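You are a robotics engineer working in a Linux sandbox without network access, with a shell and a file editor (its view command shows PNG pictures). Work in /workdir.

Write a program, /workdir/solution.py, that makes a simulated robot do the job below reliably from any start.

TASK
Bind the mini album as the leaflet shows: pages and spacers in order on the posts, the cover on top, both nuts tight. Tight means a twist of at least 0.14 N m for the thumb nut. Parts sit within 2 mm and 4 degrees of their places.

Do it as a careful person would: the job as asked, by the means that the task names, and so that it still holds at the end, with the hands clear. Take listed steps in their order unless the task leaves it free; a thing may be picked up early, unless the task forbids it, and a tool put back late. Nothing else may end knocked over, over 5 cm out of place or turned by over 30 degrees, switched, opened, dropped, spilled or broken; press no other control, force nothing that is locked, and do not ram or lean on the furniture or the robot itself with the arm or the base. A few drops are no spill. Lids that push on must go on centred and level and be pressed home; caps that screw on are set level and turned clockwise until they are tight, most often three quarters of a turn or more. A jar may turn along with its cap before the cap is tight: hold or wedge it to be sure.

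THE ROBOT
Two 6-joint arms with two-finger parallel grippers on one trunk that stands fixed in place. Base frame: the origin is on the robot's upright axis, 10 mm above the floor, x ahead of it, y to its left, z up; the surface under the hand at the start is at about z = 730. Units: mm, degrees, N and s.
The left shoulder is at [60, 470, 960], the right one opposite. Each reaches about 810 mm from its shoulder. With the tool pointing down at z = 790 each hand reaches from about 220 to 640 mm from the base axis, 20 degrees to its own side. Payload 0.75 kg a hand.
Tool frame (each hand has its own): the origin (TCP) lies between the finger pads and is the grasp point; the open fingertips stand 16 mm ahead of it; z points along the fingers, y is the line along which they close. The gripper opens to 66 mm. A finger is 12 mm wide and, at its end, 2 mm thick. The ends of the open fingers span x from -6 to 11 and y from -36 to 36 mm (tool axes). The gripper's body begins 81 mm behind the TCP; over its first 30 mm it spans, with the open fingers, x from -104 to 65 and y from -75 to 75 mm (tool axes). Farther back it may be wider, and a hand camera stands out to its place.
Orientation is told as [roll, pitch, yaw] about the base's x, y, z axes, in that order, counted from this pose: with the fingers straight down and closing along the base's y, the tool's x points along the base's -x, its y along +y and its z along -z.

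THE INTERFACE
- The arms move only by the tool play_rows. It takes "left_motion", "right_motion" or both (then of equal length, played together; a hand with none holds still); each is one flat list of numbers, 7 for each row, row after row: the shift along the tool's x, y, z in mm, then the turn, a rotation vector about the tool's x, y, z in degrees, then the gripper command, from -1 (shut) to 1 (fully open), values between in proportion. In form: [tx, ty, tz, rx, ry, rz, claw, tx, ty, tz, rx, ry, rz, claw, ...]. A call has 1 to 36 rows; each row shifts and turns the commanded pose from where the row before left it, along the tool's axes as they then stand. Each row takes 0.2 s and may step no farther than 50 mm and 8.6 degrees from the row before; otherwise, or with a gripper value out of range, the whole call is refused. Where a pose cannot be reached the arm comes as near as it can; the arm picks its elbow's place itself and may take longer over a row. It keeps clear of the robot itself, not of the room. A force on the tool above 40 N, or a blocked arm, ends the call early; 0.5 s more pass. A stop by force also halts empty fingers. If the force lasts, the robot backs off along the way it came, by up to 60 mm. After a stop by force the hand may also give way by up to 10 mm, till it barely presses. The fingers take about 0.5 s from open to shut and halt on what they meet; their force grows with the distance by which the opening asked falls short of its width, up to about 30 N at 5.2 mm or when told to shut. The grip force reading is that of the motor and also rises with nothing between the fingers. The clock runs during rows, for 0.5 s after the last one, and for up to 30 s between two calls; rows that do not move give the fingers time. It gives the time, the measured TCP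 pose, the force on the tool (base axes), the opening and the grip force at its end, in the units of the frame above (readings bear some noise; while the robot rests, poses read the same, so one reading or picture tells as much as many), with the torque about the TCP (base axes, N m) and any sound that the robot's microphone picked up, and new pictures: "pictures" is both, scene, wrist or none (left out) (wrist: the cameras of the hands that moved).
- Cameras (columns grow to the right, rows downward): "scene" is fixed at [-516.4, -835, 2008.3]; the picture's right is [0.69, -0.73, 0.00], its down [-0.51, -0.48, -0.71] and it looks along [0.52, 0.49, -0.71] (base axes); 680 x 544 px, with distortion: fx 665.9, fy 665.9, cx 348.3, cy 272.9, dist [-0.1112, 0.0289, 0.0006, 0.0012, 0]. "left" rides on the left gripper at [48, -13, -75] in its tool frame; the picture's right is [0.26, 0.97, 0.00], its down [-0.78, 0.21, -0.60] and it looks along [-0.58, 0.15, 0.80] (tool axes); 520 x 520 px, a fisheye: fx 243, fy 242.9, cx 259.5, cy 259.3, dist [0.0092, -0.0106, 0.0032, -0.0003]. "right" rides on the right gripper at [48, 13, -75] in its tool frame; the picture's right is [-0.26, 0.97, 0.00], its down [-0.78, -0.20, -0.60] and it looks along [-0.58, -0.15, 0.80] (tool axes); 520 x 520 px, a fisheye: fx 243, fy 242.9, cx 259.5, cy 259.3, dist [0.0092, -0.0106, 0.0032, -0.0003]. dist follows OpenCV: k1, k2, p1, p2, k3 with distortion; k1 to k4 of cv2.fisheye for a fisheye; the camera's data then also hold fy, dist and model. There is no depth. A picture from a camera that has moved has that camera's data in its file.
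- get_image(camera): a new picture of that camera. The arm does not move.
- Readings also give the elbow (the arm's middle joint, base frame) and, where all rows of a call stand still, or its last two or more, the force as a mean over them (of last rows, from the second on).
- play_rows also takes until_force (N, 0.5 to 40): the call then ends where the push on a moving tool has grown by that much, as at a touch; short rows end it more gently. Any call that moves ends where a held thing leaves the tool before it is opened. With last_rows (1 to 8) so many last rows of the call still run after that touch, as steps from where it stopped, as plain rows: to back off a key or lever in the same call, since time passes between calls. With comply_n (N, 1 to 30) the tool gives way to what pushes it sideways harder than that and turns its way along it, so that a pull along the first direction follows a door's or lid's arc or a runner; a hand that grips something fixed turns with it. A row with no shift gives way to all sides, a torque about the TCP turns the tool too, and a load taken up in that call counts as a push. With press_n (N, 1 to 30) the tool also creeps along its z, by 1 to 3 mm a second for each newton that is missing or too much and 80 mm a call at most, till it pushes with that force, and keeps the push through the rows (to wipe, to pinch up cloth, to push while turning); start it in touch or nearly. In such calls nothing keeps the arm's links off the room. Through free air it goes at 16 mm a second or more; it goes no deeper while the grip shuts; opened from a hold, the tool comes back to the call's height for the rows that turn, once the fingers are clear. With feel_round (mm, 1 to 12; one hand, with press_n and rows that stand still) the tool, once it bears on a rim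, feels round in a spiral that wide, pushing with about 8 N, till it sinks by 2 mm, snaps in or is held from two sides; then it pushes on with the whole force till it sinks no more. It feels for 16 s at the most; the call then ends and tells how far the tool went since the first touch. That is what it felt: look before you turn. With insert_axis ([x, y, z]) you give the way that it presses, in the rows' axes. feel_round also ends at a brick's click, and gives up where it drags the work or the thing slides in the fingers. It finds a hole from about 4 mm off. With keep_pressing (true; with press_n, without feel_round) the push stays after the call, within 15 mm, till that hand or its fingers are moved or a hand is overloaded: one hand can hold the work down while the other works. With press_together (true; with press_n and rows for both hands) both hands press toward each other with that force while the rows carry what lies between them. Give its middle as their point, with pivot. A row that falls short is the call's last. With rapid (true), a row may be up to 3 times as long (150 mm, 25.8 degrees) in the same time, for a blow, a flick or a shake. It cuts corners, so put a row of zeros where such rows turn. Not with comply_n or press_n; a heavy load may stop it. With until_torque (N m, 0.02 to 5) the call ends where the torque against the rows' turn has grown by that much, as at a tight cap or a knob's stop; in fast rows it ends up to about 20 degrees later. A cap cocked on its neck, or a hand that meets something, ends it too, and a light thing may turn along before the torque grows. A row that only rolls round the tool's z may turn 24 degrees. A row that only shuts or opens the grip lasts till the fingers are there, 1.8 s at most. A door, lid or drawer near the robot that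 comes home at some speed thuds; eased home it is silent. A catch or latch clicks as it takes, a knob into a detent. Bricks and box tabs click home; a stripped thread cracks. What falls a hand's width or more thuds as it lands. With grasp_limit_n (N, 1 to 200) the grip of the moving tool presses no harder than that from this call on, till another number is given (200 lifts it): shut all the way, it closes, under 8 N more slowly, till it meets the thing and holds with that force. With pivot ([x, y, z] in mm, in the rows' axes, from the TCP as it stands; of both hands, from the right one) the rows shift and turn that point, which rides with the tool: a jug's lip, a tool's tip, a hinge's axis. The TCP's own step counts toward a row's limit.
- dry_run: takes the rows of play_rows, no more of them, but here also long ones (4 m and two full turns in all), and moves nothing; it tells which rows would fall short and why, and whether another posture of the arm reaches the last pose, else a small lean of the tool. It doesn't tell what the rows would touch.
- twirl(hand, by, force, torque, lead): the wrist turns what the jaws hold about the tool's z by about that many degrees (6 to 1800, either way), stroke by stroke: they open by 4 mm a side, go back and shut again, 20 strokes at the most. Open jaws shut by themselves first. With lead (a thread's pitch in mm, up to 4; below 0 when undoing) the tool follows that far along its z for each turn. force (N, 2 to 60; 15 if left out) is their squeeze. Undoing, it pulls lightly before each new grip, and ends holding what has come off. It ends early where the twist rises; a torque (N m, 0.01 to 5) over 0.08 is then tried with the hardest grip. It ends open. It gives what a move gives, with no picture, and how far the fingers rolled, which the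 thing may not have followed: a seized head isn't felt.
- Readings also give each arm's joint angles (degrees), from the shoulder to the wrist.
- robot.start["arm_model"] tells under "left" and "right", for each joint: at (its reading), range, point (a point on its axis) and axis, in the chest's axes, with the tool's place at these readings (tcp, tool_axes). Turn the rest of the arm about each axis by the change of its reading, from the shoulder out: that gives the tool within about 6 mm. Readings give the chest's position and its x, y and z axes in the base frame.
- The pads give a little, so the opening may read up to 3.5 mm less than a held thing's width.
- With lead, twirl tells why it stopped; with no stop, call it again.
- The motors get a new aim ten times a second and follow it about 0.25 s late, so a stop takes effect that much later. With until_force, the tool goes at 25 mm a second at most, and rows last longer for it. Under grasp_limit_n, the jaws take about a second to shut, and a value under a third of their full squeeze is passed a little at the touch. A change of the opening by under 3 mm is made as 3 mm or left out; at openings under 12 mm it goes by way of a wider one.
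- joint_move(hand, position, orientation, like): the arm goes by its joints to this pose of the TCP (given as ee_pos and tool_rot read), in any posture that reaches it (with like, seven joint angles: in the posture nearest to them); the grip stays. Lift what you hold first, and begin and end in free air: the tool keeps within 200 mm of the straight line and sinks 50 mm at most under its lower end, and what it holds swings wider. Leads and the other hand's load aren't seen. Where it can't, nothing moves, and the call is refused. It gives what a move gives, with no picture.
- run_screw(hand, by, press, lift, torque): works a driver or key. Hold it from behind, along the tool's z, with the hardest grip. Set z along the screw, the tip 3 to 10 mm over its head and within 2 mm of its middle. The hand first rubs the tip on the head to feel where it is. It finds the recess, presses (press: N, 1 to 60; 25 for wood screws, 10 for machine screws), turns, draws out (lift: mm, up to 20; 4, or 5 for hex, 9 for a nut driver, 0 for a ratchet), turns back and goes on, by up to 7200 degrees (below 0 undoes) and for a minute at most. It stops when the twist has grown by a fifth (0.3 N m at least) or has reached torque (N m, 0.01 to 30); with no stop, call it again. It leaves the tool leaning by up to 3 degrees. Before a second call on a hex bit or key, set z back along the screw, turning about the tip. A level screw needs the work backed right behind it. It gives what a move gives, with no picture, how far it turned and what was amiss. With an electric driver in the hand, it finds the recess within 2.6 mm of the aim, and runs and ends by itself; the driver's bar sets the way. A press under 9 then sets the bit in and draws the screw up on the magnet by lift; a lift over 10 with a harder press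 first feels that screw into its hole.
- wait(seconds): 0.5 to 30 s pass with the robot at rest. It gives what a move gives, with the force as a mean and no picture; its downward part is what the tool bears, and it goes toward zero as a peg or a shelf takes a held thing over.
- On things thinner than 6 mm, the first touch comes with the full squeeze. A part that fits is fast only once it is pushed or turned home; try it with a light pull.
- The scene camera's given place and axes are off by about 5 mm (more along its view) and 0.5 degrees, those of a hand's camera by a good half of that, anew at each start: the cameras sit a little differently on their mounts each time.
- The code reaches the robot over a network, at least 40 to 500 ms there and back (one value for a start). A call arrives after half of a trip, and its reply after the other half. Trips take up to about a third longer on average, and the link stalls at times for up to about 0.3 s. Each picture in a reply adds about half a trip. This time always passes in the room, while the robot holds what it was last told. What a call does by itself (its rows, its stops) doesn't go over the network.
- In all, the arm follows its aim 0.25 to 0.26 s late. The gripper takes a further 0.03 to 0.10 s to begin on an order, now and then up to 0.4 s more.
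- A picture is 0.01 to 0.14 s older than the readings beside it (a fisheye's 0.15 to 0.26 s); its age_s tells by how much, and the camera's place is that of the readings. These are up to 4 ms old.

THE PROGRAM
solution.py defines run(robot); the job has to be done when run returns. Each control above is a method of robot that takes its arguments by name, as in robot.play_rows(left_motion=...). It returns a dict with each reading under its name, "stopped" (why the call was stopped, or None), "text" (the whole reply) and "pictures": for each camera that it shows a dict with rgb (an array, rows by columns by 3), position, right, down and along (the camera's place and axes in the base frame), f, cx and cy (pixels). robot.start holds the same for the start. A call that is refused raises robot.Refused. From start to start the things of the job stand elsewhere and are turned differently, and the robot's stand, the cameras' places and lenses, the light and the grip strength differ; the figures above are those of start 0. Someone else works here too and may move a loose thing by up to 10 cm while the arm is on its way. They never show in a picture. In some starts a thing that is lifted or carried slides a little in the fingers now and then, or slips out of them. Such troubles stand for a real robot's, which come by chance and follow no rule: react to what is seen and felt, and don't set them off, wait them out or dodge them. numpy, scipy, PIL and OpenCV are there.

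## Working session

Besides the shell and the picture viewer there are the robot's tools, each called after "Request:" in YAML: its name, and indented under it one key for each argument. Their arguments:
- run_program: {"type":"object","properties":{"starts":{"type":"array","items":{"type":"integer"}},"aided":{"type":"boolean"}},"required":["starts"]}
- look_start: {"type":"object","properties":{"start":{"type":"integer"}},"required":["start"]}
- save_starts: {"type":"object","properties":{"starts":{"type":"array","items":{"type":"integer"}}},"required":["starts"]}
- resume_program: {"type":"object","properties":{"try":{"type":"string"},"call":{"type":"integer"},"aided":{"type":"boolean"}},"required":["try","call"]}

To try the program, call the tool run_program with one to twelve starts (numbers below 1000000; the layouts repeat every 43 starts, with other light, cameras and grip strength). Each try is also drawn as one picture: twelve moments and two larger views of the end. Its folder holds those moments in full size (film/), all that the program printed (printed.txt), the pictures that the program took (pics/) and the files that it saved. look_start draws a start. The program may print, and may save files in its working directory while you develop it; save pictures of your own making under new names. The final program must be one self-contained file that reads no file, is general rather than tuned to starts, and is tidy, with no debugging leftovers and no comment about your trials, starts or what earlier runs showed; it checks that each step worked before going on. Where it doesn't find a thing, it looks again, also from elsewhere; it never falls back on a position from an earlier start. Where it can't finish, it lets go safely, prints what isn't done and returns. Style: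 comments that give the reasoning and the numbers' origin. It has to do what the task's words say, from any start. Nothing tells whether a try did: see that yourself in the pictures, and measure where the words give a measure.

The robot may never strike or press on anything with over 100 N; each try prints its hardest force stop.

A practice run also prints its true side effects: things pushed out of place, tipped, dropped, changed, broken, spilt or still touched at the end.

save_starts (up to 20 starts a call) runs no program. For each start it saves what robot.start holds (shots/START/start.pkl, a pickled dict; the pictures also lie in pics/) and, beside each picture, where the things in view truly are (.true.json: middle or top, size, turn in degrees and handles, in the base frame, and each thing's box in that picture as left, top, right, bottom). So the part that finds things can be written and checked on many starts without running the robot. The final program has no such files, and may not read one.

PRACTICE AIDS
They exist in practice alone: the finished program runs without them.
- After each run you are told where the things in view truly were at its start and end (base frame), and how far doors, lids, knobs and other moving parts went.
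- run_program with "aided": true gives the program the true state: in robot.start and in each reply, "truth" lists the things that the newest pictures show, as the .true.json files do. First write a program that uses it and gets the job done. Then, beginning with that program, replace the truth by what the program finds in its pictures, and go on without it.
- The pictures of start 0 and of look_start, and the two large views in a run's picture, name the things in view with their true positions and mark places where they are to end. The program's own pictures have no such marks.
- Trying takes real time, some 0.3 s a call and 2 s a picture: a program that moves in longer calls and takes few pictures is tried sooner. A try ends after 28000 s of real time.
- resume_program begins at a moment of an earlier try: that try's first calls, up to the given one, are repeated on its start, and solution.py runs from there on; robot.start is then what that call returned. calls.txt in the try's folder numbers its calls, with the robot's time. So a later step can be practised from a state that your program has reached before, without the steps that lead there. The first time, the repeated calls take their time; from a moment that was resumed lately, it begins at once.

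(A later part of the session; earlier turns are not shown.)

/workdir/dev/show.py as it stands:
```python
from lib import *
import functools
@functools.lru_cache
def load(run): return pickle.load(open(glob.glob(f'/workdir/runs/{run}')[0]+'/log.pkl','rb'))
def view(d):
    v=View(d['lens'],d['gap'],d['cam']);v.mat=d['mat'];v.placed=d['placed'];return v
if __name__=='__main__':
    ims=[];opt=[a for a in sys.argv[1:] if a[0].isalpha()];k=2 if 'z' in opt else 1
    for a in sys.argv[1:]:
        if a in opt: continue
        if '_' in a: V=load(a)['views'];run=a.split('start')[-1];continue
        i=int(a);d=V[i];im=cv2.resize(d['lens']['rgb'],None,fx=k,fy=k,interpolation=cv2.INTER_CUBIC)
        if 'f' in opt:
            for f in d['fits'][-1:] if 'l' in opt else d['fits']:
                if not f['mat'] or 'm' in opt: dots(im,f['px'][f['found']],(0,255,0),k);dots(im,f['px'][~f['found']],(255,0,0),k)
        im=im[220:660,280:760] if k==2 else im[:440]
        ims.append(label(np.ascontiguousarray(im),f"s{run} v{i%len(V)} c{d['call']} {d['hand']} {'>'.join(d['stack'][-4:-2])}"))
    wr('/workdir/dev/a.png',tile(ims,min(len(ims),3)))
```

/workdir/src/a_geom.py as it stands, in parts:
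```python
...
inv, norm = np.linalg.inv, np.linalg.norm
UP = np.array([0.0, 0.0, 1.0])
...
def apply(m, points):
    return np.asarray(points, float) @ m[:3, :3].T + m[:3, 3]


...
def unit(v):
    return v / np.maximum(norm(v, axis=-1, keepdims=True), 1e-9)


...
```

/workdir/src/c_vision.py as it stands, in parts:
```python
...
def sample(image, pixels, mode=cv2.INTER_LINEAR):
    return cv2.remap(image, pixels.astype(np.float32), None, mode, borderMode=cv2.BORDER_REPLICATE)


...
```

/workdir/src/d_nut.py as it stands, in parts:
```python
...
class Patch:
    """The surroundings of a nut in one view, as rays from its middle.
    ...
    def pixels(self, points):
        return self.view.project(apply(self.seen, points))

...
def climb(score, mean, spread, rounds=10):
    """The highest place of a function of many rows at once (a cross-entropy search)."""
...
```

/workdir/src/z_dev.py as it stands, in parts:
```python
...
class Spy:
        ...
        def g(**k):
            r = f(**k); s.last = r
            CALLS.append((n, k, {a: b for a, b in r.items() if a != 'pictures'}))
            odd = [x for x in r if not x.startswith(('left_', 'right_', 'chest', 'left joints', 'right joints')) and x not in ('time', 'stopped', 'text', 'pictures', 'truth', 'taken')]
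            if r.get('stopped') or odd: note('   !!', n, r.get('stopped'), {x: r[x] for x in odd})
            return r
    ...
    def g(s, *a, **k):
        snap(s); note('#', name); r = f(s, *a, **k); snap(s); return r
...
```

View /workdir/dev/a.png

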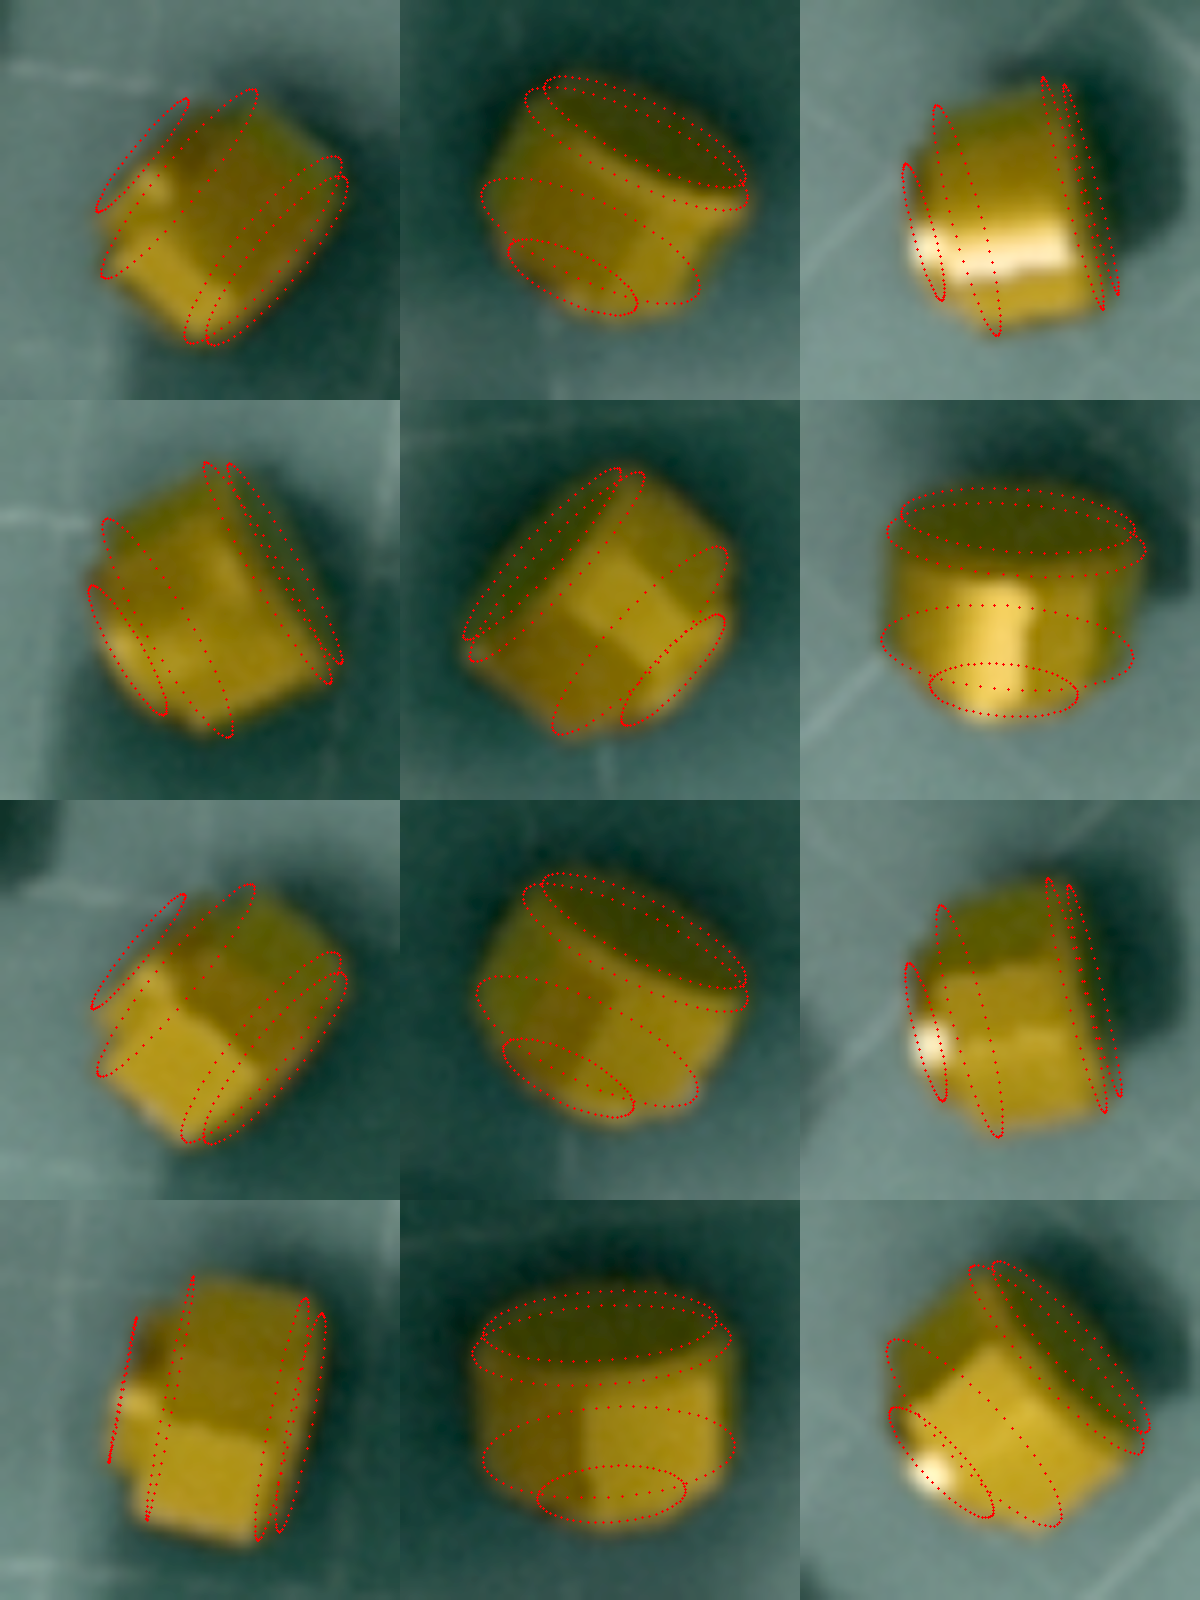

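```bash
cd /workdir/dev && cat > x2.py <<'E'
from show import *
import lib
OUT=pickle.load(open('nutviews.pkl','rb'));G=[]
for s,h,vs,nuts in OUT:
    V=[view(d) for d in vs if d['tag']=='nut']
    for k in range(0,len(V),4):
        c,t=min(nuts,key=lambda n:norm(apply(V[k].mat,n[0])));G.append((f's{s} t{t}',V[k:k+3],c))
import re
for run in sorted(glob.glob('/workdir/runs/03[5-9]_*')+glob.glob('/workdir/runs/04*')):
    if not os.path.exists(run+'/log.pkl'): continue
    for l in open(run+'/notes.txt'):
        m=re.match(r'\[c\d+ v(\d+)\] +examine (\d) \[(.*?)\] \[(.*?)\] (.*)',l)
        if m:
            V=load(os.path.basename(run))['views'];i,n=int(m[1]),int(m[2])
            G.append((os.path.basename(run)+f' v{i}',[view(d) for d in V[i-n+1:i+1]],np.array(m[3].split(),float)))
pickle.dump([(a,[dict(lens=v.lens,gap=v.gap,cam=v.hand,mat=v.mat,placed=True) for v in vs],c) for a,vs,c in G],open('examples.pkl','wb'))
print(len(G))
E
python x2.py; cat > x3.py <<'E'
from show import *
from multiprocessing import Pool
G=pickle.load(open('examples.pkl','rb'))
def f(g):
    a,vs,c=g;vs=[view(d) for d in vs];o=[]
    for par in (0,.5,.8):
        def score(rows): 
            ax=unit(rows[:,3:]);return np.mean([p.score(rows[:,:3],ax)-par*np.minimum(abs(ax@p.sight),.5) for p in patches],0)
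        middle=c+[1,-1,2]
        for spread in (4,2):
            patches=[Patch(v,v.mat,middle) for v in vs]
            middle=climb(score,np.r_[middle,UP],[spread]*3+[.5]*3,5)[0][:3]
        patches=[Patch(v,v.mat,middle) for v in vs]
        R=sorted((climb(score,np.r_[middle,axis],[1,1,2,.3,.3,.3]) for axis in np.vstack([np.eye(3),-np.eye(3)])),key=lambda f:-f[1])
        ax=unit(R[0][0][3:]);sec=[r for r in R if unit(r[0][3:])@ax<.85]
        o.append(f"z{R[0][0][2]:5.1f} tilt{np.degrees(np.arccos(ax[2])):4.0f} az{np.degrees(np.arctan2(ax[1],ax[0])):5.0f} {R[0][1]:.2f} d{R[0][1]-sec[0][1] if sec else 9:.2f}")
    return f'{a:18}'+' | '.join(o)
with Pool(os.cpu_count()) as p: print('\n'.join(p.map(f,G)))
E
nproc; time python x3.py
```

```text
59
2
s0 t0             z  6.5 tilt   3 az  -13 1.42 d0.54 | z  6.4 tilt   3 az  -16 1.18 d0.33 | z  6.5 tilt   3 az  -17 1.03 d0.18
s0 t28            z -0.5 tilt  28 az   71 1.12 d0.19 | z -0.5 tilt  28 az   71 0.87 d0.09 | z  0.7 tilt 123 az  -62 0.75 d0.00
s5 t180           z -2.4 tilt 175 az   69 1.38 d0.43 | z -2.4 tilt 175 az   68 1.12 d0.34 | z -2.2 tilt 176 az   65 0.97 d0.23
s5 t0             z  6.3 tilt   4 az    4 1.47 d0.58 | z  6.2 tilt   4 az    2 1.22 d0.39 | z  6.3 tilt   4 az   12 1.07 d0.25
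s6 t85            z -0.5 tilt  97 az  123 1.10 d0.21 | z  0.3 tilt  89 az  130 0.88 d0.14 | z -0.3 tilt  79 az  134 0.81 d0.08
s6 t0             z  6.2 tilt   3 az  137 1.33 d0.47 | z  6.1 tilt   3 az  138 1.08 d0.27 | z  6.1 tilt   3 az  141 0.93 d0.13
s22 t47           z  0.1 tilt  39 az   95 1.00 d0.04 | z  0.3 tilt  52 az   98 0.83 d0.09 | z  1.2 tilt  59 az   98 0.78 d0.06
s22 t0            z  5.9 tilt   5 az  -21 1.38 d0.57 | z  5.9 tilt   5 az  -21 1.13 d0.33 | z  5.9 tilt   5 az  -22 0.98 d0.19
s20 t0            z  6.3 tilt   1 az   16 1.47 d0.59 | z  6.3 tilt   1 az   16 1.22 d0.39 | z  6.3 tilt   1 az   21 1.07 d0.25
s20 t0            z -2.7 tilt   4 az  109 1.18 d0.16 | z -2.7 tilt   4 az  108 0.93 d0.12 | z -0.6 tilt 132 az  -61 0.77 d0.00
035_start4 v53    z  6.5 tilt   4 az  -25 1.50 d0.58 | z  6.4 tilt   4 az  -26 1.25 d0.40 | z  6.5 tilt   4 az  -26 1.10 d0.26
035_start4 v60    z  7.0 tilt  10 az  -14 1.43 d0.58 | z  7.0 tilt  10 az  -12 1.17 d0.38 | z  7.0 tilt   9 az  -12 1.02 d0.24
035_start4 v79    z  6.2 tilt   3 az  -69 1.47 d0.57 | z  6.3 tilt   6 az  -47 1.22 d0.38 | z  6.3 tilt   6 az  -44 1.08 d0.24
035_start7 v4     z  6.8 tilt   2 az -130 1.44 d0.56 | z  6.8 tilt   3 az -138 1.19 d0.36 | z  6.9 tilt   1 az -142 1.05 d0.22
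035_start7 v58    z  6.8 tilt   4 az  -25 1.46 d0.57 | z  6.8 tilt   3 az  -17 1.20 d0.36 | z  6.8 tilt   5 az  -38 1.05 d0.22
035_start7 v77    z  7.5 tilt   3 az  -10 1.52 d0.54 | z  7.5 tilt   3 az  -10 1.27 d0.54 | z  7.5 tilt   3 az  -11 1.12 d0.26
035_start7 v86    z  7.2 tilt   5 az    8 1.53 d0.55 | z  7.2 tilt   5 az    8 1.28 d0.55 | z  7.2 tilt   5 az    8 1.13 d0.26
036_start11 v4    z  6.7 tilt   4 az   34 1.48 d0.54 | z  6.6 tilt   4 az   33 1.23 d0.38 | z  6.7 tilt   4 az   11 1.08 d0.23
036_start11 v58   z -2.9 tilt   1 az   98 1.33 d0.30 | z -2.8 tilt   2 az  100 1.08 d0.26 | z -2.7 tilt   2 az  107 0.93 d0.12
036_start11 v65   z 14.0 tilt   4 az -148 1.30 d0.55 | z 14.0 tilt   4 az -148 1.05 d0.28 | z 14.0 tilt   4 az -149 0.90 d0.15
036_start11 v85   z  6.0 tilt   7 az -153 1.29 d9.00 | z  5.9 tilt   7 az -153 1.04 d0.18 | z  5.9 tilt   7 az -152 0.90 d0.06
036_start11 v92   z  6.9 tilt   3 az    3 1.50 d0.53 | z  6.8 tilt   3 az    1 1.25 d9.00 | z  6.9 tilt   3 az    2 1.10 d0.24
036_start11 v115  z 26.9 tilt   5 az -157 0.91 d9.00 | z 26.9 tilt   5 az -158 0.66 d0.10 | z 33.1 tilt  78 az   54 0.54 d0.02
036_start11 v127  z 26.9 tilt   8 az  -92 0.93 d9.00 | z 26.8 tilt   8 az  -94 0.68 d0.06 | z 32.0 tilt  77 az   54 0.60 d0.02
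036_start5 v4     z  6.7 tilt   8 az  -11 1.47 d0.57 | z  6.7 tilt   8 az   -9 1.22 d0.40 | z  6.8 tilt   8 az  -10 1.07 d0.23
036_start5 v66    z -3.1 tilt 178 az -115 1.41 d0.39 | z -3.1 tilt 177 az -116 1.15 d0.36 | z -3.1 tilt 178 az -123 0.99 d0.25
036_start5 v74    z -2.3 tilt 177 az   59 1.40 d0.31 | z -3.0 tilt 176 az  171 1.14 d0.35 | z -2.4 tilt 177 az   68 0.99 d0.25
036_start5 v82    z -3.1 tilt 176 az  179 1.41 d0.40 | z -3.1 tilt 176 az  178 1.14 d0.36 | z -3.1 tilt 176 az  175 1.00 d0.25
036_start5 v90    z -3.0 tilt 177 az -157 1.40 d0.36 | z -3.0 tilt 176 az -156 1.14 d0.36 | z -3.0 tilt 177 az -159 0.99 d0.24
036_start6 v56    z -0.3 tilt  96 az  125 1.00 d0.17 | z -0.2 tilt  94 az  123 0.83 d0.15 | z -0.1 tilt  95 az  124 0.75 d0.07
036_start6 v64    z  0.1 tilt  93 az  127 0.79 d0.09 | z  0.4 tilt 111 az -100 0.61 d0.00 | z  0.5 tilt 112 az -101 0.60 d0.00
036_start6 v71    z  5.8 tilt   4 az  -76 1.46 d0.57 | z  5.8 tilt   4 az  -76 1.21 d0.37 | z  5.8 tilt   4 az  -76 1.06 d0.24
036_start6 v90    z  6.1 tilt   2 az   19 1.39 d0.53 | z  6.1 tilt   2 az   18 1.14 d0.33 | z  6.1 tilt   1 az   15 0.99 d0.19
036_start6 v97    z  7.1 tilt   8 az  -33 1.48 d0.56 | z  7.1 tilt   8 az  -28 1.22 d0.55 | z  7.2 tilt   8 az  -34 1.08 d0.23
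038_start11 v4    z  6.7 tilt   6 az   10 1.49 d0.54 | z  6.7 tilt   5 az    8 1.24 d0.38 | z  6.7 tilt   6 az    9 1.09 d0.25
038_start11 v64   z -2.9 tilt   1 az   97 1.35 d0.30 | z -2.9 tilt   1 az  102 1.10 d0.28 | z -2.9 tilt   1 az   99 0.95 d0.13
038_start11 v71   z  6.6 tilt   5 az  131 1.35 d0.53 | z  6.6 tilt   6 az  125 1.11 d0.29 | z  6.7 tilt   5 az  115 0.95 d0.16
038_start11 v80   z  6.7 tilt   4 az  133 1.36 d9.00 | z  6.7 tilt   4 az  134 1.11 d0.30 | z  6.7 tilt   5 az  136 0.96 d0.15
038_start11 v89   z  6.6 tilt   8 az  135 1.36 d0.55 | z  6.6 tilt   7 az  135 1.10 d0.28 | z  6.6 tilt   8 az  135 0.96 d0.15
038_start11 v98   z  6.6 tilt   7 az  150 1.35 d9.00 | z  6.6 tilt   7 az  150 1.10 d0.27 | z  6.6 tilt   7 az  150 0.95 d0.14
038_start4 v72    z  6.3 tilt   6 az  -15 1.49 d0.57 | z  6.4 tilt   6 az  -14 1.24 d0.39 | z  6.5 tilt   6 az  -16 1.09 d0.25
038_start4 v79    z  6.8 tilt   8 az    1 1.43 d0.60 | z  6.6 tilt   9 az  -17 1.18 d0.37 | z  6.5 tilt   9 az  -15 1.03 d0.23
038_start4 v96    z  6.5 tilt   4 az  -51 1.47 d0.57 | z  6.5 tilt   3 az  -51 1.22 d0.39 | z  6.4 tilt   3 az  -47 1.07 d0.24
038_start5 v6     z  6.6 tilt   8 az   -7 1.48 d0.56 | z  6.5 tilt   8 az   -7 1.23 d0.56 | z  6.5 tilt   8 az   -7 1.08 d0.23
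038_start5 v70    z -2.3 tilt 176 az   18 1.40 d0.40 | z -2.4 tilt 176 az   15 1.13 d0.39 | z -2.4 tilt 176 az   14 0.98 d0.25
038_start5 v77    z  8.4 tilt  25 az  -30 0.77 d0.06 | z  9.9 tilt  90 az  149 0.59 d0.02 | z 11.7 tilt  72 az   24 0.55 d0.00
038_start5 v84    z  6.4 tilt  29 az   66 0.87 d0.01 | z  9.5 tilt 100 az -136 0.78 d0.06 | z  9.6 tilt 100 az -136 0.74 d0.06
038_start5 v91    z  8.1 tilt 175 az    8 1.38 d0.37 | z  8.1 tilt 175 az    1 1.11 d0.34 | z  8.1 tilt 175 az    6 0.97 d0.23
038_start5 v98    z  7.5 tilt 176 az  117 1.40 d0.40 | z  7.5 tilt 176 az  117 1.13 d0.36 | z  7.5 tilt 177 az  119 0.99 d0.23
038_start5 v105   z  8.1 tilt 176 az   43 1.40 d0.34 | z  8.1 tilt 176 az   45 1.13 d0.33 | z  8.1 tilt 177 az   43 0.98 d0.21
038_start5 v112   z  9.8 tilt  32 az    8 0.80 d0.06 | z  9.4 tilt  91 az  148 0.62 d0.05 | z  9.3 tilt  95 az  145 0.55 d0.01
038_start5 v119   z  9.3 tilt  50 az   56 0.80 d0.02 | z 11.0 tilt  88 az  175 0.66 d0.05 | z 10.7 tilt  89 az  175 0.59 d0.01
038_start5 v128   z 10.0 tilt  42 az   44 0.86 d0.02 | z 10.6 tilt  88 az  177 0.73 d0.09 | z 10.6 tilt  89 az  177 0.65 d0.05
038_start5 v135   z 11.4 tilt  88 az  169 0.83 d0.02 | z 11.4 tilt  89 az  169 0.68 d0.08 | z 11.3 tilt  89 az  169 0.61 d0.02
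038_start5 v142   z  6.7 tilt   5 az  -53 1.38 d0.54 | z  6.7 tilt   4 az  -60 1.13 d0.29 | z  6.7 tilt   5 az  -53 0.98 d0.15
038_start6 v57    z  0.7 tilt  95 az  123 1.03 d0.20 | z  0.6 tilt  95 az  123 0.85 d0.18 | z  0.6 tilt  94 az  123 0.78 d0.12
038_start6 v64    z  5.8 tilt   7 az  -59 1.44 d9.00 | z  5.9 tilt   7 az  -60 1.19 d0.29 | z  5.9 tilt   7 az  -59 1.04 d0.23
038_start6 v83    z  6.1 tilt   1 az  -51 1.36 d0.49 | z  6.1 tilt   1 az  -47 1.12 d0.30 | z  6.1 tilt   1 az  -47 0.97 d0.16
038_start6 v90    z  6.8 tilt   5 az   13 1.49 d0.59 | z  6.8 tilt   5 az   15 1.25 d0.34 | z  6.8 tilt   5 az   14 1.09 d0.25
real	0m47.123s
user	1m25.126s
sys	0m0.468s
```

```bash
cd /workdir/dev && cat > x4.py <<'E'
from show import *
from multiprocessing import Pool
G=pickle.load(open('examples.pkl','rb'))
keep=['s0 t28','s5 t180','s6 t85','s22 t47','s20 t0','036_start11 v85','036_start11 v115','036_start6 v56','036_start6 v64','038_start11 v64','038_start11 v71','038_start6 v57']
G=[g for g in G if g[0] in keep or g[0].startswith('038_start5')]
def barrel(p,m,ax):
    facing=ax@p.sight
    first=unit(np.cross(ax,p.sight+1e-6));front=np.cross(ax,first)   # toward the eye
    a=np.radians(np.arange(-60,61,10))
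    arc=9.75*np.c_[np.sin(a),np.cos(a)]@np.stack([first,front],1)
    L=np.stack([sample(p.light,p.pixels((m+z*ax)[:,None]+arc)) for z in (-2,1,4)],-1)
    return (1-facing**2)*(1-2*L.std(-1).mean(1)/(L.std((1,2))+.02))
def f(g):
    a,vs,c=g;vs=[view(d) for d in vs];o=[]
    for w in (.25,.4,.6):
        def score(rows): 
            ax=unit(rows[:,3:]);return np.mean([p.score(rows[:,:3],ax)+w*barrel(p,rows[:,:3],ax) for p in patches],0)
        middle=c+[1,-1,2]
        for spread in (4,2):
            patches=[Patch(v,v.mat,middle) for v in vs]
            middle=climb(score,np.r_[middle,UP],[spread]*3+[.5]*3,5)[0][:3]
        patches=[Patch(v,v.mat,middle) for v in vs]
        R=sorted((climb(score,np.r_[middle,axis],[1,1,2,.3,.3,.3]) for axis in np.vstack([np.eye(3),-np.eye(3)])),key=lambda f:-f[1])
        ax=unit(R[0][0][3:]);sec=[r for r in R if unit(r[0][3:])@ax<.85]
        o.append(f"z{R[0][0][2]:5.1f} tilt{np.degrees(np.arccos(ax[2])):4.0f} az{np.degrees(np.arctan2(ax[1],ax[0])):5.0f} {R[0][1]:.2f} d{R[0][1]-sec[0][1] if sec else 9:.2f}")
    return f'{a:18}'+' | '.join(o)
with Pool(os.cpu_count()) as p: print('\n'.join(p.map(f,G)))
E
time python x4.py
```

```text
s0 t28            z -0.9 tilt  30 az   60 1.14 d0.14 | z -0.9 tilt  31 az   56 1.17 d0.08 | z  0.8 tilt  99 az    8 1.26 d0.02
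s5 t180           z -2.1 tilt 179 az    1 1.44 d0.46 | z -2.3 tilt 177 az  -66 1.50 d0.47 | z -2.5 tilt 175 az  -86 1.55 d0.49
s6 t85            z  0.3 tilt  93 az  124 1.26 d0.27 | z -0.2 tilt  89 az  123 1.35 d0.25 | z -0.3 tilt  87 az  122 1.50 d0.23
s22 t47           z  0.1 tilt  48 az  101 1.07 d0.12 | z  0.4 tilt  48 az  101 1.12 d0.07 | z -2.7 tilt  59 az  -35 1.21 d0.06
s20 t0            z  6.4 tilt   1 az -174 1.46 d0.40 | z  6.5 tilt   2 az  178 1.45 d0.28 | z  6.6 tilt   3 az  173 1.45 d0.13
s20 t0            z -2.6 tilt   3 az   86 1.20 d0.11 | z -2.6 tilt   3 az   72 1.23 d0.05 | z -2.0 tilt  91 az   20 1.31 d0.02
036_start11 v85   z  5.8 tilt   7 az -151 1.29 d0.23 | z  5.7 tilt   7 az -159 1.29 d0.16 | z  5.6 tilt   7 az -154 1.29 d0.03
036_start11 v115  z 26.9 tilt   5 az -156 0.93 d0.15 | z 26.8 tilt   5 az -156 0.92 d0.11 | z 26.8 tilt   5 az -156 0.94 d0.01
036_start6 v56    z  0.5 tilt  90 az  123 1.15 d0.21 | z  0.6 tilt  88 az  122 1.26 d0.21 | z  0.7 tilt  87 az  122 1.40 d0.21
036_start6 v64    z  0.5 tilt  87 az  125 0.95 d0.17 | z  1.2 tilt  86 az  123 1.04 d0.16 | z  0.9 tilt  83 az  126 1.18 d0.15
038_start11 v64   z -2.6 tilt   1 az  109 1.38 d0.22 | z -2.6 tilt   1 az  108 1.40 d0.18 | z -2.5 tilt   1 az  115 1.42 d0.07
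038_start11 v71   z  6.6 tilt   8 az  166 1.35 d0.32 | z  6.6 tilt   8 az  166 1.34 d0.21 | z  6.6 tilt   8 az  167 1.34 d0.06
038_start5 v6     z  6.7 tilt   9 az  -18 1.47 d0.39 | z  6.7 tilt  10 az  -19 1.46 d0.29 | z  6.5 tilt  10 az  -21 1.39 d0.12
038_start5 v70    z -2.1 tilt 175 az  -66 1.43 d0.42 | z -2.2 tilt 172 az  -88 1.47 d0.43 | z -2.0 tilt 172 az -109 1.51 d0.47
038_start5 v77    z  9.7 tilt  88 az  148 0.92 d0.08 | z  9.6 tilt  88 az  148 1.03 d0.09 | z  9.6 tilt  87 az  147 1.20 d0.09
038_start5 v84    z 11.7 tilt  89 az -141 1.02 d0.12 | z 12.2 tilt  89 az -142 1.10 d0.12 | z 12.7 tilt  89 az -142 1.24 d0.12
038_start5 v91    z  8.0 tilt 175 az   10 1.38 d0.39 | z  8.1 tilt 175 az   13 1.38 d0.40 | z  8.0 tilt 175 az   14 1.38 d0.37
038_start5 v98    z  7.8 tilt 173 az   67 1.42 d0.40 | z  7.8 tilt 172 az   64 1.41 d0.38 | z  7.5 tilt 173 az   57 1.40 d0.35
038_start5 v105   z  8.2 tilt 175 az   35 1.40 d0.37 | z  8.2 tilt 175 az   35 1.39 d0.36 | z  8.3 tilt 174 az   32 1.38 d0.33
038_start5 v112   z  8.8 tilt  89 az  147 0.95 d0.08 | z  8.7 tilt  89 az  147 1.08 d0.09 | z  8.7 tilt  89 az  147 1.24 d0.10
038_start5 v119   z 10.4 tilt  86 az  174 0.96 d0.12 | z 10.1 tilt  86 az  174 1.09 d0.12 | z  9.8 tilt  86 az  174 1.25 d0.12
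038_start5 v128   z 10.2 tilt  86 az  176 1.04 d0.14 | z 10.0 tilt  86 az  176 1.17 d0.14 | z  9.9 tilt  87 az  175 1.34 d0.13
038_start5 v135   z 10.5 tilt  87 az  166 0.99 d0.14 | z 10.1 tilt  87 az  165 1.09 d0.14 | z  9.8 tilt  87 az  165 1.26 d0.14
038_start5 v142   z  6.9 tilt   1 az -120 1.37 d0.33 | z  6.9 tilt   5 az -154 1.37 d0.23 | z  6.8 tilt   5 az  179 1.37 d0.08
038_start6 v57    z  1.0 tilt  91 az  122 1.17 d0.24 | z  1.1 tilt  90 az  121 1.28 d0.25 | z  1.1 tilt  88 az  121 1.41 d0.25
real	0m25.838s
user	0m48.217s
sys	0m0.254s
```

```bash
cd /workdir && grep -B8 -A22 -m1 TROUBLE runs/038_start4/notes.txt | cut -c1-170;echo ...; grep -B8 -A8 'album is not' runs/038_start4/notes.txt | cut -c1-170; echo ...;  sed -n '/# add_nut/,$p' runs/038_start4/notes.txt | grep -vE ' down|^\S+ \S+ {9}' | cut -c1-150 | tail -n +18
```

```text
[c117 v40] # add_layer
[c117 v40]   plan green page 3.10 ('left', array([-202.51,  110.05,    5.53,   -0.01,   -0.  ,    0.04]), array([ -26.64, -110.95,   38.7 ,    0.  ,    0.  ,   -0.81]))
[c118 v41]   locate green page 0.97 0.93 222.00 [ 0.08  0.05  0.09 -0.01 -0.01 -0.05]
[c119 v42]   locate green page 0.98 0.97 211.00 [-0.17 -0.02  0.25 -0.04 -0.03  0.01]
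[c124 v42]   at [ 0.58  0.63 -0.23  0.15 -0.12 -0.02]
[c125 v43]   held 0.95 0.93 [-0.38 -0.24  0.28 -0.34 -0.01 -0.14]
[c126 v43] # thread
[c127 v43]    !! play_rows stopped in row 9 (left hand): the held thing left the tool; the commanded pose is now the measured one {'stopped in row 9 (left hand)': 'the he
[c127 v43] TROUBLE the left arm was stopped (stopped in row 9 (left hand): the held thing left the tool; the commanded pose is now the measured one) ['run', 'work', 'g', 
[c129 v44]   album 0.81 0.49 [ 0.15  0.39  0.1  -0.   -0.   -0.13]
[c130 v45]   locate green page 0.11 0.10 23.00 [19.59 -6.31 -0.04 -0.    0.01 -5.37]
[c130 v45]   locate green page 0.15 0.10 31.88 [ 20.17 -11.07  -2.08  -2.12   0.61  -2.42]
[c130 v45]   locate green page 0.21 0.15 49.00 [ 2.49 21.77 12.08 -8.71 -7.43 -3.86]
[c130 v45]   find green page 0.20 0.18 34.76 [-152.47   40.74    7.1    -1.45   -2.2    97.04]
[c131 v46]   locate green page 0.08 0.04 18.41 [19.13 -5.76  0.03  0.   -0.02  1.61]
[c131 v46]   locate green page 0.20 0.07 43.34 [  2.77  17.47  18.51 -16.86  -4.93  -3.92]
[c131 v46]   locate green page 0.31 0.17 71.84 [ 0.95  4.81 32.42 -1.65 -0.29 -0.07]
[c131 v46]   find green page 0.97 0.92 138.71 [-80.45 -11.85   5.25   9.48  -0.61  -0.03]
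[c131 v46] # add_layer
[c131 v46]   plan green page 12.87 ('left', array([-77.72, -11.44,   2.82,   9.48,  -0.61,  -0.03]), array([ -26.48, -110.56,   38.7 ,    0.  ,    0.  ,   -0.94]))
[c132 v47]   locate green page 0.97 0.94 222.00 [-0.4  -0.12  0.26 -0.02  0.22 -0.28]
[c133 v48]   locate green page 0.95 0.94 211.00 [-0.02  0.07  0.28 -0.06  0.19  0.01]
[c137 v48]   at [ 1.2   0.17  1.51  0.01 -0.16 -0.15]
[c138 v49]   held 0.94 0.93 [ 0.19 -0.28  1.68 -1.65  0.08  0.45]
[c139 v49] # thread
[c140 v50]   held 0.91 0.87 [ 0.04  0.02 -0.09 -0.22 -0.11  0.  ]
[c140 v50]   album 0.89 0.82 [-0.51  0.09  0.06  0.   -0.03 -0.22]
[c141 v51]   held 0.93 0.93 [-0.   -0.01  0.01 -0.02  0.04 -0.  ]
[c144 v51]   hover [-0.9  -1.24  1.15 -0.21  0.32 -0.07]
[c145 v51]    down 4 -1.50 1.89
[c146 v51]    down 4 -3.50 -1.29
...
[c141 v51]   held 0.93 0.93 [-0.   -0.01  0.01 -0.02  0.04 -0.  ]
[c144 v51]   hover [-0.9  -1.24  1.15 -0.21  0.32 -0.07]
[c145 v51]    down 4 -1.50 1.89
[c146 v51]    down 4 -3.50 -1.29
[c147 v52]   held 0.90 0.88 [ 0.15 -0.    0.34  0.08 -5.55 -0.22]
[c147 v52]  peck [-9.7   0.07] [-0.62 -1.26 -4.75 -0.22 -5.1  -0.38]
[c149 v53]   held 0.89 0.86 [-0.03  0.    0.02  0.19 -0.31  0.  ]
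[c149 v53]   album not seen 0.53 0.26 34.86
[c149 v53] TROUBLE the album is not where it was ['run', 'work', 'g', 'add_layer', 'bring_layer', 'g', 'thread']
[c154 v54]   album 0.84 0.57 [ 0.1  -0.31  0.11 -0.   -0.02  0.11]
[c155 v55]   locate green page 0.55 0.44 125.00 [0.03 0.07 0.06 0.01 0.05 0.57]
[c155 v55]   locate green page 0.98 0.98 224.83 [-0.13 -0.89 -6.78  1.34  6.22 -0.46]
[c155 v55] # add_layer
[c155 v55]   plan green page 12.74 ('left', array([-75.19, -10.06,   3.54,   9.34,  -0.22,  -0.61]), array([ -26.9 , -110.78,   38.7 ,    0.  ,    0.  ,   -1.05]))
[c156 v56]   locate green page 0.98 0.94 224.00 [-0.03  0.01 -0.05 -0.01  0.07 -0.05]
[c157 v57]   locate green page 0.97 0.97 216.00 [-0.07  0.04  0.01 -0.01  0.07  0.01]
[c158 v57]   at [-0.03 -0.79  0.5   0.02  0.15 -0.29]
...
[c209 v83]   album 0.81 0.54 [ 0.29 -1.08  0.19  0.   -0.   -0.29]
[c210 v84]   nut 0.96 [-0.9  -0.02  5.26] [-0.03 -0.02  0.  ]
[c211 v84]   hover [ 0.53 -0.07  3.9  -0.1  -0.2  -0.11]
[c213 v85]   nut 0.88 [-0.94  0.01  5.26] [-0.04  0.01  0.  ]
[c213 v85]  peck [-3.79] [-0.19  0.02 -3.79 -0.11 -0.13 -0.15]
[c214 v85] steady 42.45 [  31.75 -117.36   27.3   -71.61   -2.68 -160.84]
[c219 v86]   pressed [ 1.88 -1.94 -1.4  -0.71 -0.36 -0.4 ] [-0.3, 1.0, 14.2]
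[c219 v86] # screw
[c220 v86]  stroke 125.09 25.74 -0.04 17.70
[c221 v87]   album 0.80 0.79 [-1.02  0.38  0.43 -0.05  0.04  0.29]
[c221 v87]   nut 1.18 [-82.77 -91.23  32.74] [ 2.06 -0.87  0.  ]
[c221 v87]   holder [62.43 -5.18 21.92] -0.42
[c221 v87]   regrasp [-0.6   1.07  0.27  0.31 -0.86  0.  ]
[c223 v87]  stroke 288.49 25.14 -0.01 18.90
[c224 v88]   album 0.97 0.93 [-2.1   0.21  0.53 -0.06  0.08  0.55]
[c224 v88]   nut 1.17 [-83.11 -92.28  32.14] [ 1.94 -0.75  0.  ]
[c224 v88]   holder [62.47 -5.26 21.86] 0.14
[c224 v88]   regrasp [-1.12 -0.19  0.68  0.17 -0.82  0.  ]
[c226 v88]  stroke 288.39 24.54 -0.02 18.30
[c227 v89]   album 0.95 0.93 [-2.01  0.61  0.51 -0.06  0.08  0.04]
[c227 v89]   nut 1.18 [-83.26 -92.42  31.54] [ 1.87 -0.7   0.  ]
[c227 v89]   holder [62.63 -5.15 21.85] 0.17
[c227 v89]   regrasp [-0.61  0.99 -0.12  0.37 -0.91  0.  ]
[c229 v89]  stroke 288.08 23.94 -0.01 17.70
[c230 v90]   album 0.98 0.93 [-2.11 -0.1   0.55 -0.07  0.08  0.72]
[c230 v90]   nut 1.17 [-83.5  -94.09  30.94] [ 2.09 -0.87  0.  ]
[c230 v90]   holder [62.53 -5.04 21.85] 0.89
[c230 v90]   regrasp [-0.28  0.23  0.62  0.53 -1.13  0.01]
[c232 v90]  stroke 287.99 23.34 0.09 18.90
[c233 v91]   album 0.95 0.93 [-2.15  0.79  0.58 -0.07  0.07 -0.05]
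[c233 v91]   nut 1.19 [-83.73 -94.17  30.34] [ 1.91 -0.89 -0.  ]
[c233 v91]   holder [62.5  -4.52 22.15] 0.85
[c233 v91]   regrasp [-0.01 -0.49  0.76  0.48 -1.14  0.  ]
[c235 v91]    !! play_rows stopped in row 13 (left hand): the torque grew by the amount asked; the commanded pose is now the measured one {'stopped in
[c235 v91]  stroke 254.49 22.81 -0.07 18.30
[c235 v91] # tighten
[c237 v92]   album 0.82 0.80 [-1.85  0.75 -0.    0.   -0.    0.06]
[c237 v92]   nut 1.35 [-84.62 -94.56  29.81] [ 0.99 -1.05 -0.  ]
[c237 v92]   holder [62.94 -4.69 22.19] 0.91
[c237 v92]   regrasp [-2.92 -0.17  1.31  0.88  0.21 -0.  ]
[c250 v92]    twist [0.23, 0.2, 0.19, 0.17, 0.22, 0.11, 0.04, 0.18, 0.11, 0.16] 18.30
[c251 v93]   album 0.81 0.77 [ 0.01  0.95  0.    0.    0.   -0.14]
[c251 v93]   nut 1.31 [-83.59 -94.2   29.81] [ 0.99 -0.73 -0.  ]
[c251 v93]   holder [61.95 -4.62 22.2 ] 0.77
[c251 v93]   regrasp [ 0.35  0.35  0.24  0.06 -0.19  0.  ]
[c258 v93]    twist [0.17, 0.24, 0.18, 0.3, 0.24, 0.32] 18.90 ok
[c262 v93] # add_nut
[c266 v96]   examine 3 [ 137.03 -129.97    6.39] [ 0.04 -0.05  1.  ] 1.47
[c266 v96]   plan thumb nut 0.66 ('right', array([ 136.57, -129.08,    3.  ,    0.  ,    0.  ,  116.87]), array([ 137.03, -129.97,    0.  ,    0.  ,  
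[c267 v97]   nut 1.48 [ 137.16 -130.32    7.  ] [ 0.14 -0.34 -0.  ]
[c268 v98]   nut 1.50 [ 137.16 -130.36    7.  ] [-0.01 -0.05 -0.  ]
[c270 v98]   at [-0.39  0.23 -0.19 -0.11  0.11 -0.11]
[c271 v99]   nut 1.28 [-0.41  0.1   4.26] [0.14 0.1  0.01]
[c272 v99] # thread
[c273 v100]   nut 1.14 [-0.6   0.14  4.24] [-0.19  0.14 -0.02]
[c273 v100]   album 0.82 0.74 [-0.7   1.19  0.07 -0.   -0.02 -0.18]
[c274 v101]   nut 1.14 [-0.37 -0.05  4.22] [ 0.23 -0.05 -0.02]
[c275 v101]   hover [ 0.21  0.43  2.73 -0.15 -0.03  0.04]
[c280 v102]   nut 0.98 [-0.21  0.08  4.22] [ 0.16  0.08 -0.  ]
[c280 v102]  peck [-6.18] [ 0.66  1.29 -6.18  0.36 -0.48 -0.4 ]
[c281 v102] steady 44.01 [ -91.18 -117.95   27.3    -1.84  -47.98   -4.14]
[c286 v103]   pressed [ 0.73  1.26 -0.89  0.63 -0.13  0.45] [1.9, -1.5, 12.8]
[c286 v103] # screw
[c287 v103]  stroke 193.00 25.60 0.06 17.70
[c288 v104]   album not seen 0.58 0.50 28.79
[c288 v104]   nut 1.20 [ 24.71 -92.37  32.6 ] [ 0.36 -1.08 -0.  ]
[c288 v104]   holder [-65.06  -4.7   21.44] 0.60
[c288 v104]   regrasp [ 0.32  0.61 -1.93  0.35 -0.41  0.  ]
[c290 v104]  stroke 288.28 25.00 0.02 18.90
[c291 v105]   album 0.61 0.59 [-0.29 -0.15  0.01 -0.01 -0.   -0.44]
[c291 v105]   nut 1.27 [ 24.79 -92.85  32.  ] [0.23 0.1  0.  ]
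[c291 v105]   holder [-65.09  -5.12  21.25] 0.16
[c291 v105]   regrasp [-0.26  0.27 -1.63  0.21 -0.42  0.  ]
[c293 v105]  stroke 288.28 24.40 0.03 17.70
[c294 v106]   album 0.83 0.75 [ 5.81  2.64  3.91  2.39 -1.3   0.86]
[c294 v106]   nut 1.23 [ 25.37 -94.38  31.4 ] [-4.95 -4.98 -0.  ]
[c294 v106] TROUBLE the nut is not on its post ['run', 'work', 'g', 'add_nut', 'g', 'screw', 'regrasp']
[c298 v107]   album 0.93 0.91 [-5.7  -3.61  0.25  0.01 -0.02 -1.51]
[c298 v107]   nut 0.97 [-85.01 -93.64  28.5 ] [-0.17 -0.08  0.  ]
[c298 v107]   nut 0.49 [ 25.47 -95.22  31.4 ] [ 0.31 -0.66  0.  ]
[c298 v107] # add_nut
[c298 v107] # add_nut
[c299 v107] steady 43.64 [ -90.86 -118.96   27.3    -2.31  -47.96   -5.19]
[c304 v108]   pressed [ 1.15 -0.63 -1.41  0.13 -0.32  0.56] [0.6, -1.7, 15.6]
[c304 v108] # screw
[c305 v109]   album 0.93 0.61 [ 0.04 -0.06  0.08 -0.01  0.    0.02]
[c305 v109]   nut 1.05 [ 25.69 -94.63  31.4 ] [ 0.5  -0.03  0.  ]
[c305 v109]   holder [-64.79  -7.97  21.41] -0.50
[c306 v110]   album 0.81 0.79 [-0.69  0.02  0.04 -0.    0.   -0.05]
[c306 v110]   nut 1.29 [ 25.86 -94.36  31.4 ] [ 0.84  0.3  -0.  ]
[c306 v110]   holder [-64.94  -8.35  21.41] -0.55
[c307 v110]   regrasp [ 0.57 -0.76 -1.33 -0.19  0.18  0.01]
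[c309 v110]  stroke 288.41 23.80 0.04 17.70
[c310 v111]   album 0.62 0.60 [-0.31 -1.98  0.01  0.    0.01 -1.04]
[c310 v111]   nut 1.28 [ 26.09 -97.09  30.8 ] [0.25 0.25 0.  ]
[c310 v111]   holder [-64.8   -7.77  21.4 ] -1.59
[c311 v111]   regrasp [-1.36 -1.52 -0.35 -0.14  0.05  0.02]
[c314 v111]  stroke 288.07 23.20 0.06 18.60
[c315 v112]   album 0.64 0.61 [-0.3  -0.34  0.03 -0.01 -0.   -0.09]
[c315 v112]   nut 1.17 [ 26.39 -97.18  30.2 ] [0.59 0.33 0.  ]
[c315 v112]   holder [-65.04  -7.96  21.4 ] -1.68
[c315 v112]   regrasp [ 1.28  1.31 -2.17  0.21 -0.5   0.  ]
[c319 v112]  stroke 287.91 22.60 0.05 17.70
[c320 v113]   album not seen 0.59 0.57 27.59
[c320 v113]   nut 1.28 [ 26.92 -97.55  29.6 ] [ 0.53 -0.37 -0.  ]
[c320 v113]   holder [-65.58  -7.61  21.4 ] -1.68
[c321 v113]   regrasp [ 0.8   2.05 -2.78  0.29 -0.47 -0.4 ]
[c324 v113]  stroke 288.18 22.00 0.01 18.60
[c325 v114]   album not seen 0.53 0.28 33.59
[c325 v114]   nut 1.27 [ 26.52 -88.27  29.  ] [-0.4   9.28 -0.  ]
[c325 v114] TROUBLE the nut is not on its post ['run', 'work', 'g', 'add_nut', 'g', 'screw', 'regrasp']
[c329 v115]   album 0.92 0.90 [ 0.21  5.56  0.27 -0.    0.    3.5 ]
[c329 v115]   nut 0.87 [-83.32 -92.54  28.5 ] [ 0.44 -0.4   0.  ]
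[c329 v115]   nut 1.05 [ 26.1  -89.37  29.  ] [-0.09 -0.73 -0.  ]
[c329 v115] # add_nut
[c329 v115] # add_nut
[c331 v115] steady 45.82 [ -88.74 -117.77   27.3    -1.33  -47.99   -2.99]
[c336 v116]   pressed [-0.49  4.62  0.58  0.63 -0.49  0.48] [0.3, -0.8, 15.2]
[c336 v116] # screw
[c337 v117]   album 0.97 0.92 [ 0.18 -0.15  0.06 -0.    0.01 -0.05]
[c337 v117]   nut 1.08 [ 26.83 -88.58  29.  ] [ 0.44  0.25 -0.  ]
[c337 v117]   holder [-66.8   -2.21  21.53] 1.77
[c338 v118]   album 0.72 0.70 [-0.67 -0.25  0.01  0.    0.01  0.04]
[c338 v118]   nut 1.23 [ 26.94 -88.45  29.  ] [ 0.79  0.35 -0.  ]
[c338 v118]   holder [-66.93  -2.24  21.53] 1.81
[c339 v118]   regrasp [ 0.44 -0.54 -0.37  0.15  0.08  0.23]
[c341 v118]  stroke 288.57 21.50 0.10 18.90
[c342 v119]   album 0.89 0.50 [ 0.3  -0.53  0.83 -0.52 -0.95  0.56]
[c342 v119]   nut 1.25 [ 27.04 -89.78  28.5 ] [-0.02 -1.34 -0.  ]
[c342 v119]   holder [-67.1    0.25  21.59] 2.37
[c343 v119]   regrasp [ 1.9   0.79 -1.82  0.14 -0.32  0.16]
[c346 v119]    !! play_rows stopped in row 3 (right hand): the torque grew by the amount asked; the commanded pose is now the measured one {'stopped i
[c346 v119]  stroke 12.61 21.50 -0.16 17.70
[c346 v119] # tighten
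[c348 v120]   album 0.97 0.92 [-0.08  0.76  0.12 -0.02  0.05 -1.04]
[c348 v120]   nut 1.09 [ 28.39 -91.06  28.5 ] [ 1.1  -1.05  0.  ]
[c348 v120]   holder [-68.82  -1.26  21.33] 1.33
[c349 v120]   regrasp [ 1.71  1.42 -0.83  0.04 -0.34  0.53]
[c361 v120]    twist [0.06, 0.06, 0.0, 0.1, 0.14, 0.18, 0.29, 0.32] 17.70 ok
[c367 v121]   album 0.99 0.94 [-0.92  0.27  0.35 -0.03 -0.02 -0.84]
[c367 v121]   nut 1.09 [-81.71 -92.85  28.5 ] [ 0.55 -0.3   0.  ]
[c367 v121]   nut 0.93 [ 27.37 -91.87  28.5 ] [-0.37 -0.26  0.  ]
[c368 v121] cpu 20.21
```

```bash
cd /workdir && ls runs/038_start4 runs/038_start4/film; ls runs/038_start4/pics | tail -4; python dev/show.py 038_start4 85 87 88 90 91 92 93 104 119 120 115 121 z
```

```text
runs/038_start4:
calls.txt
film
film.png
log.pkl
notes.txt
pics
printed.txt
solution.py

runs/038_start4/film:
00_0s.png
01_38s.png
02_63s.png
03_97s.png
04_139s.png
05_176s.png
06_249s.png
07_312s.png
08_436s.png
09_602s.png
10_673s.png
11_778s.png
415_right.json
415_right.png
419_left.json
419_left.png
```

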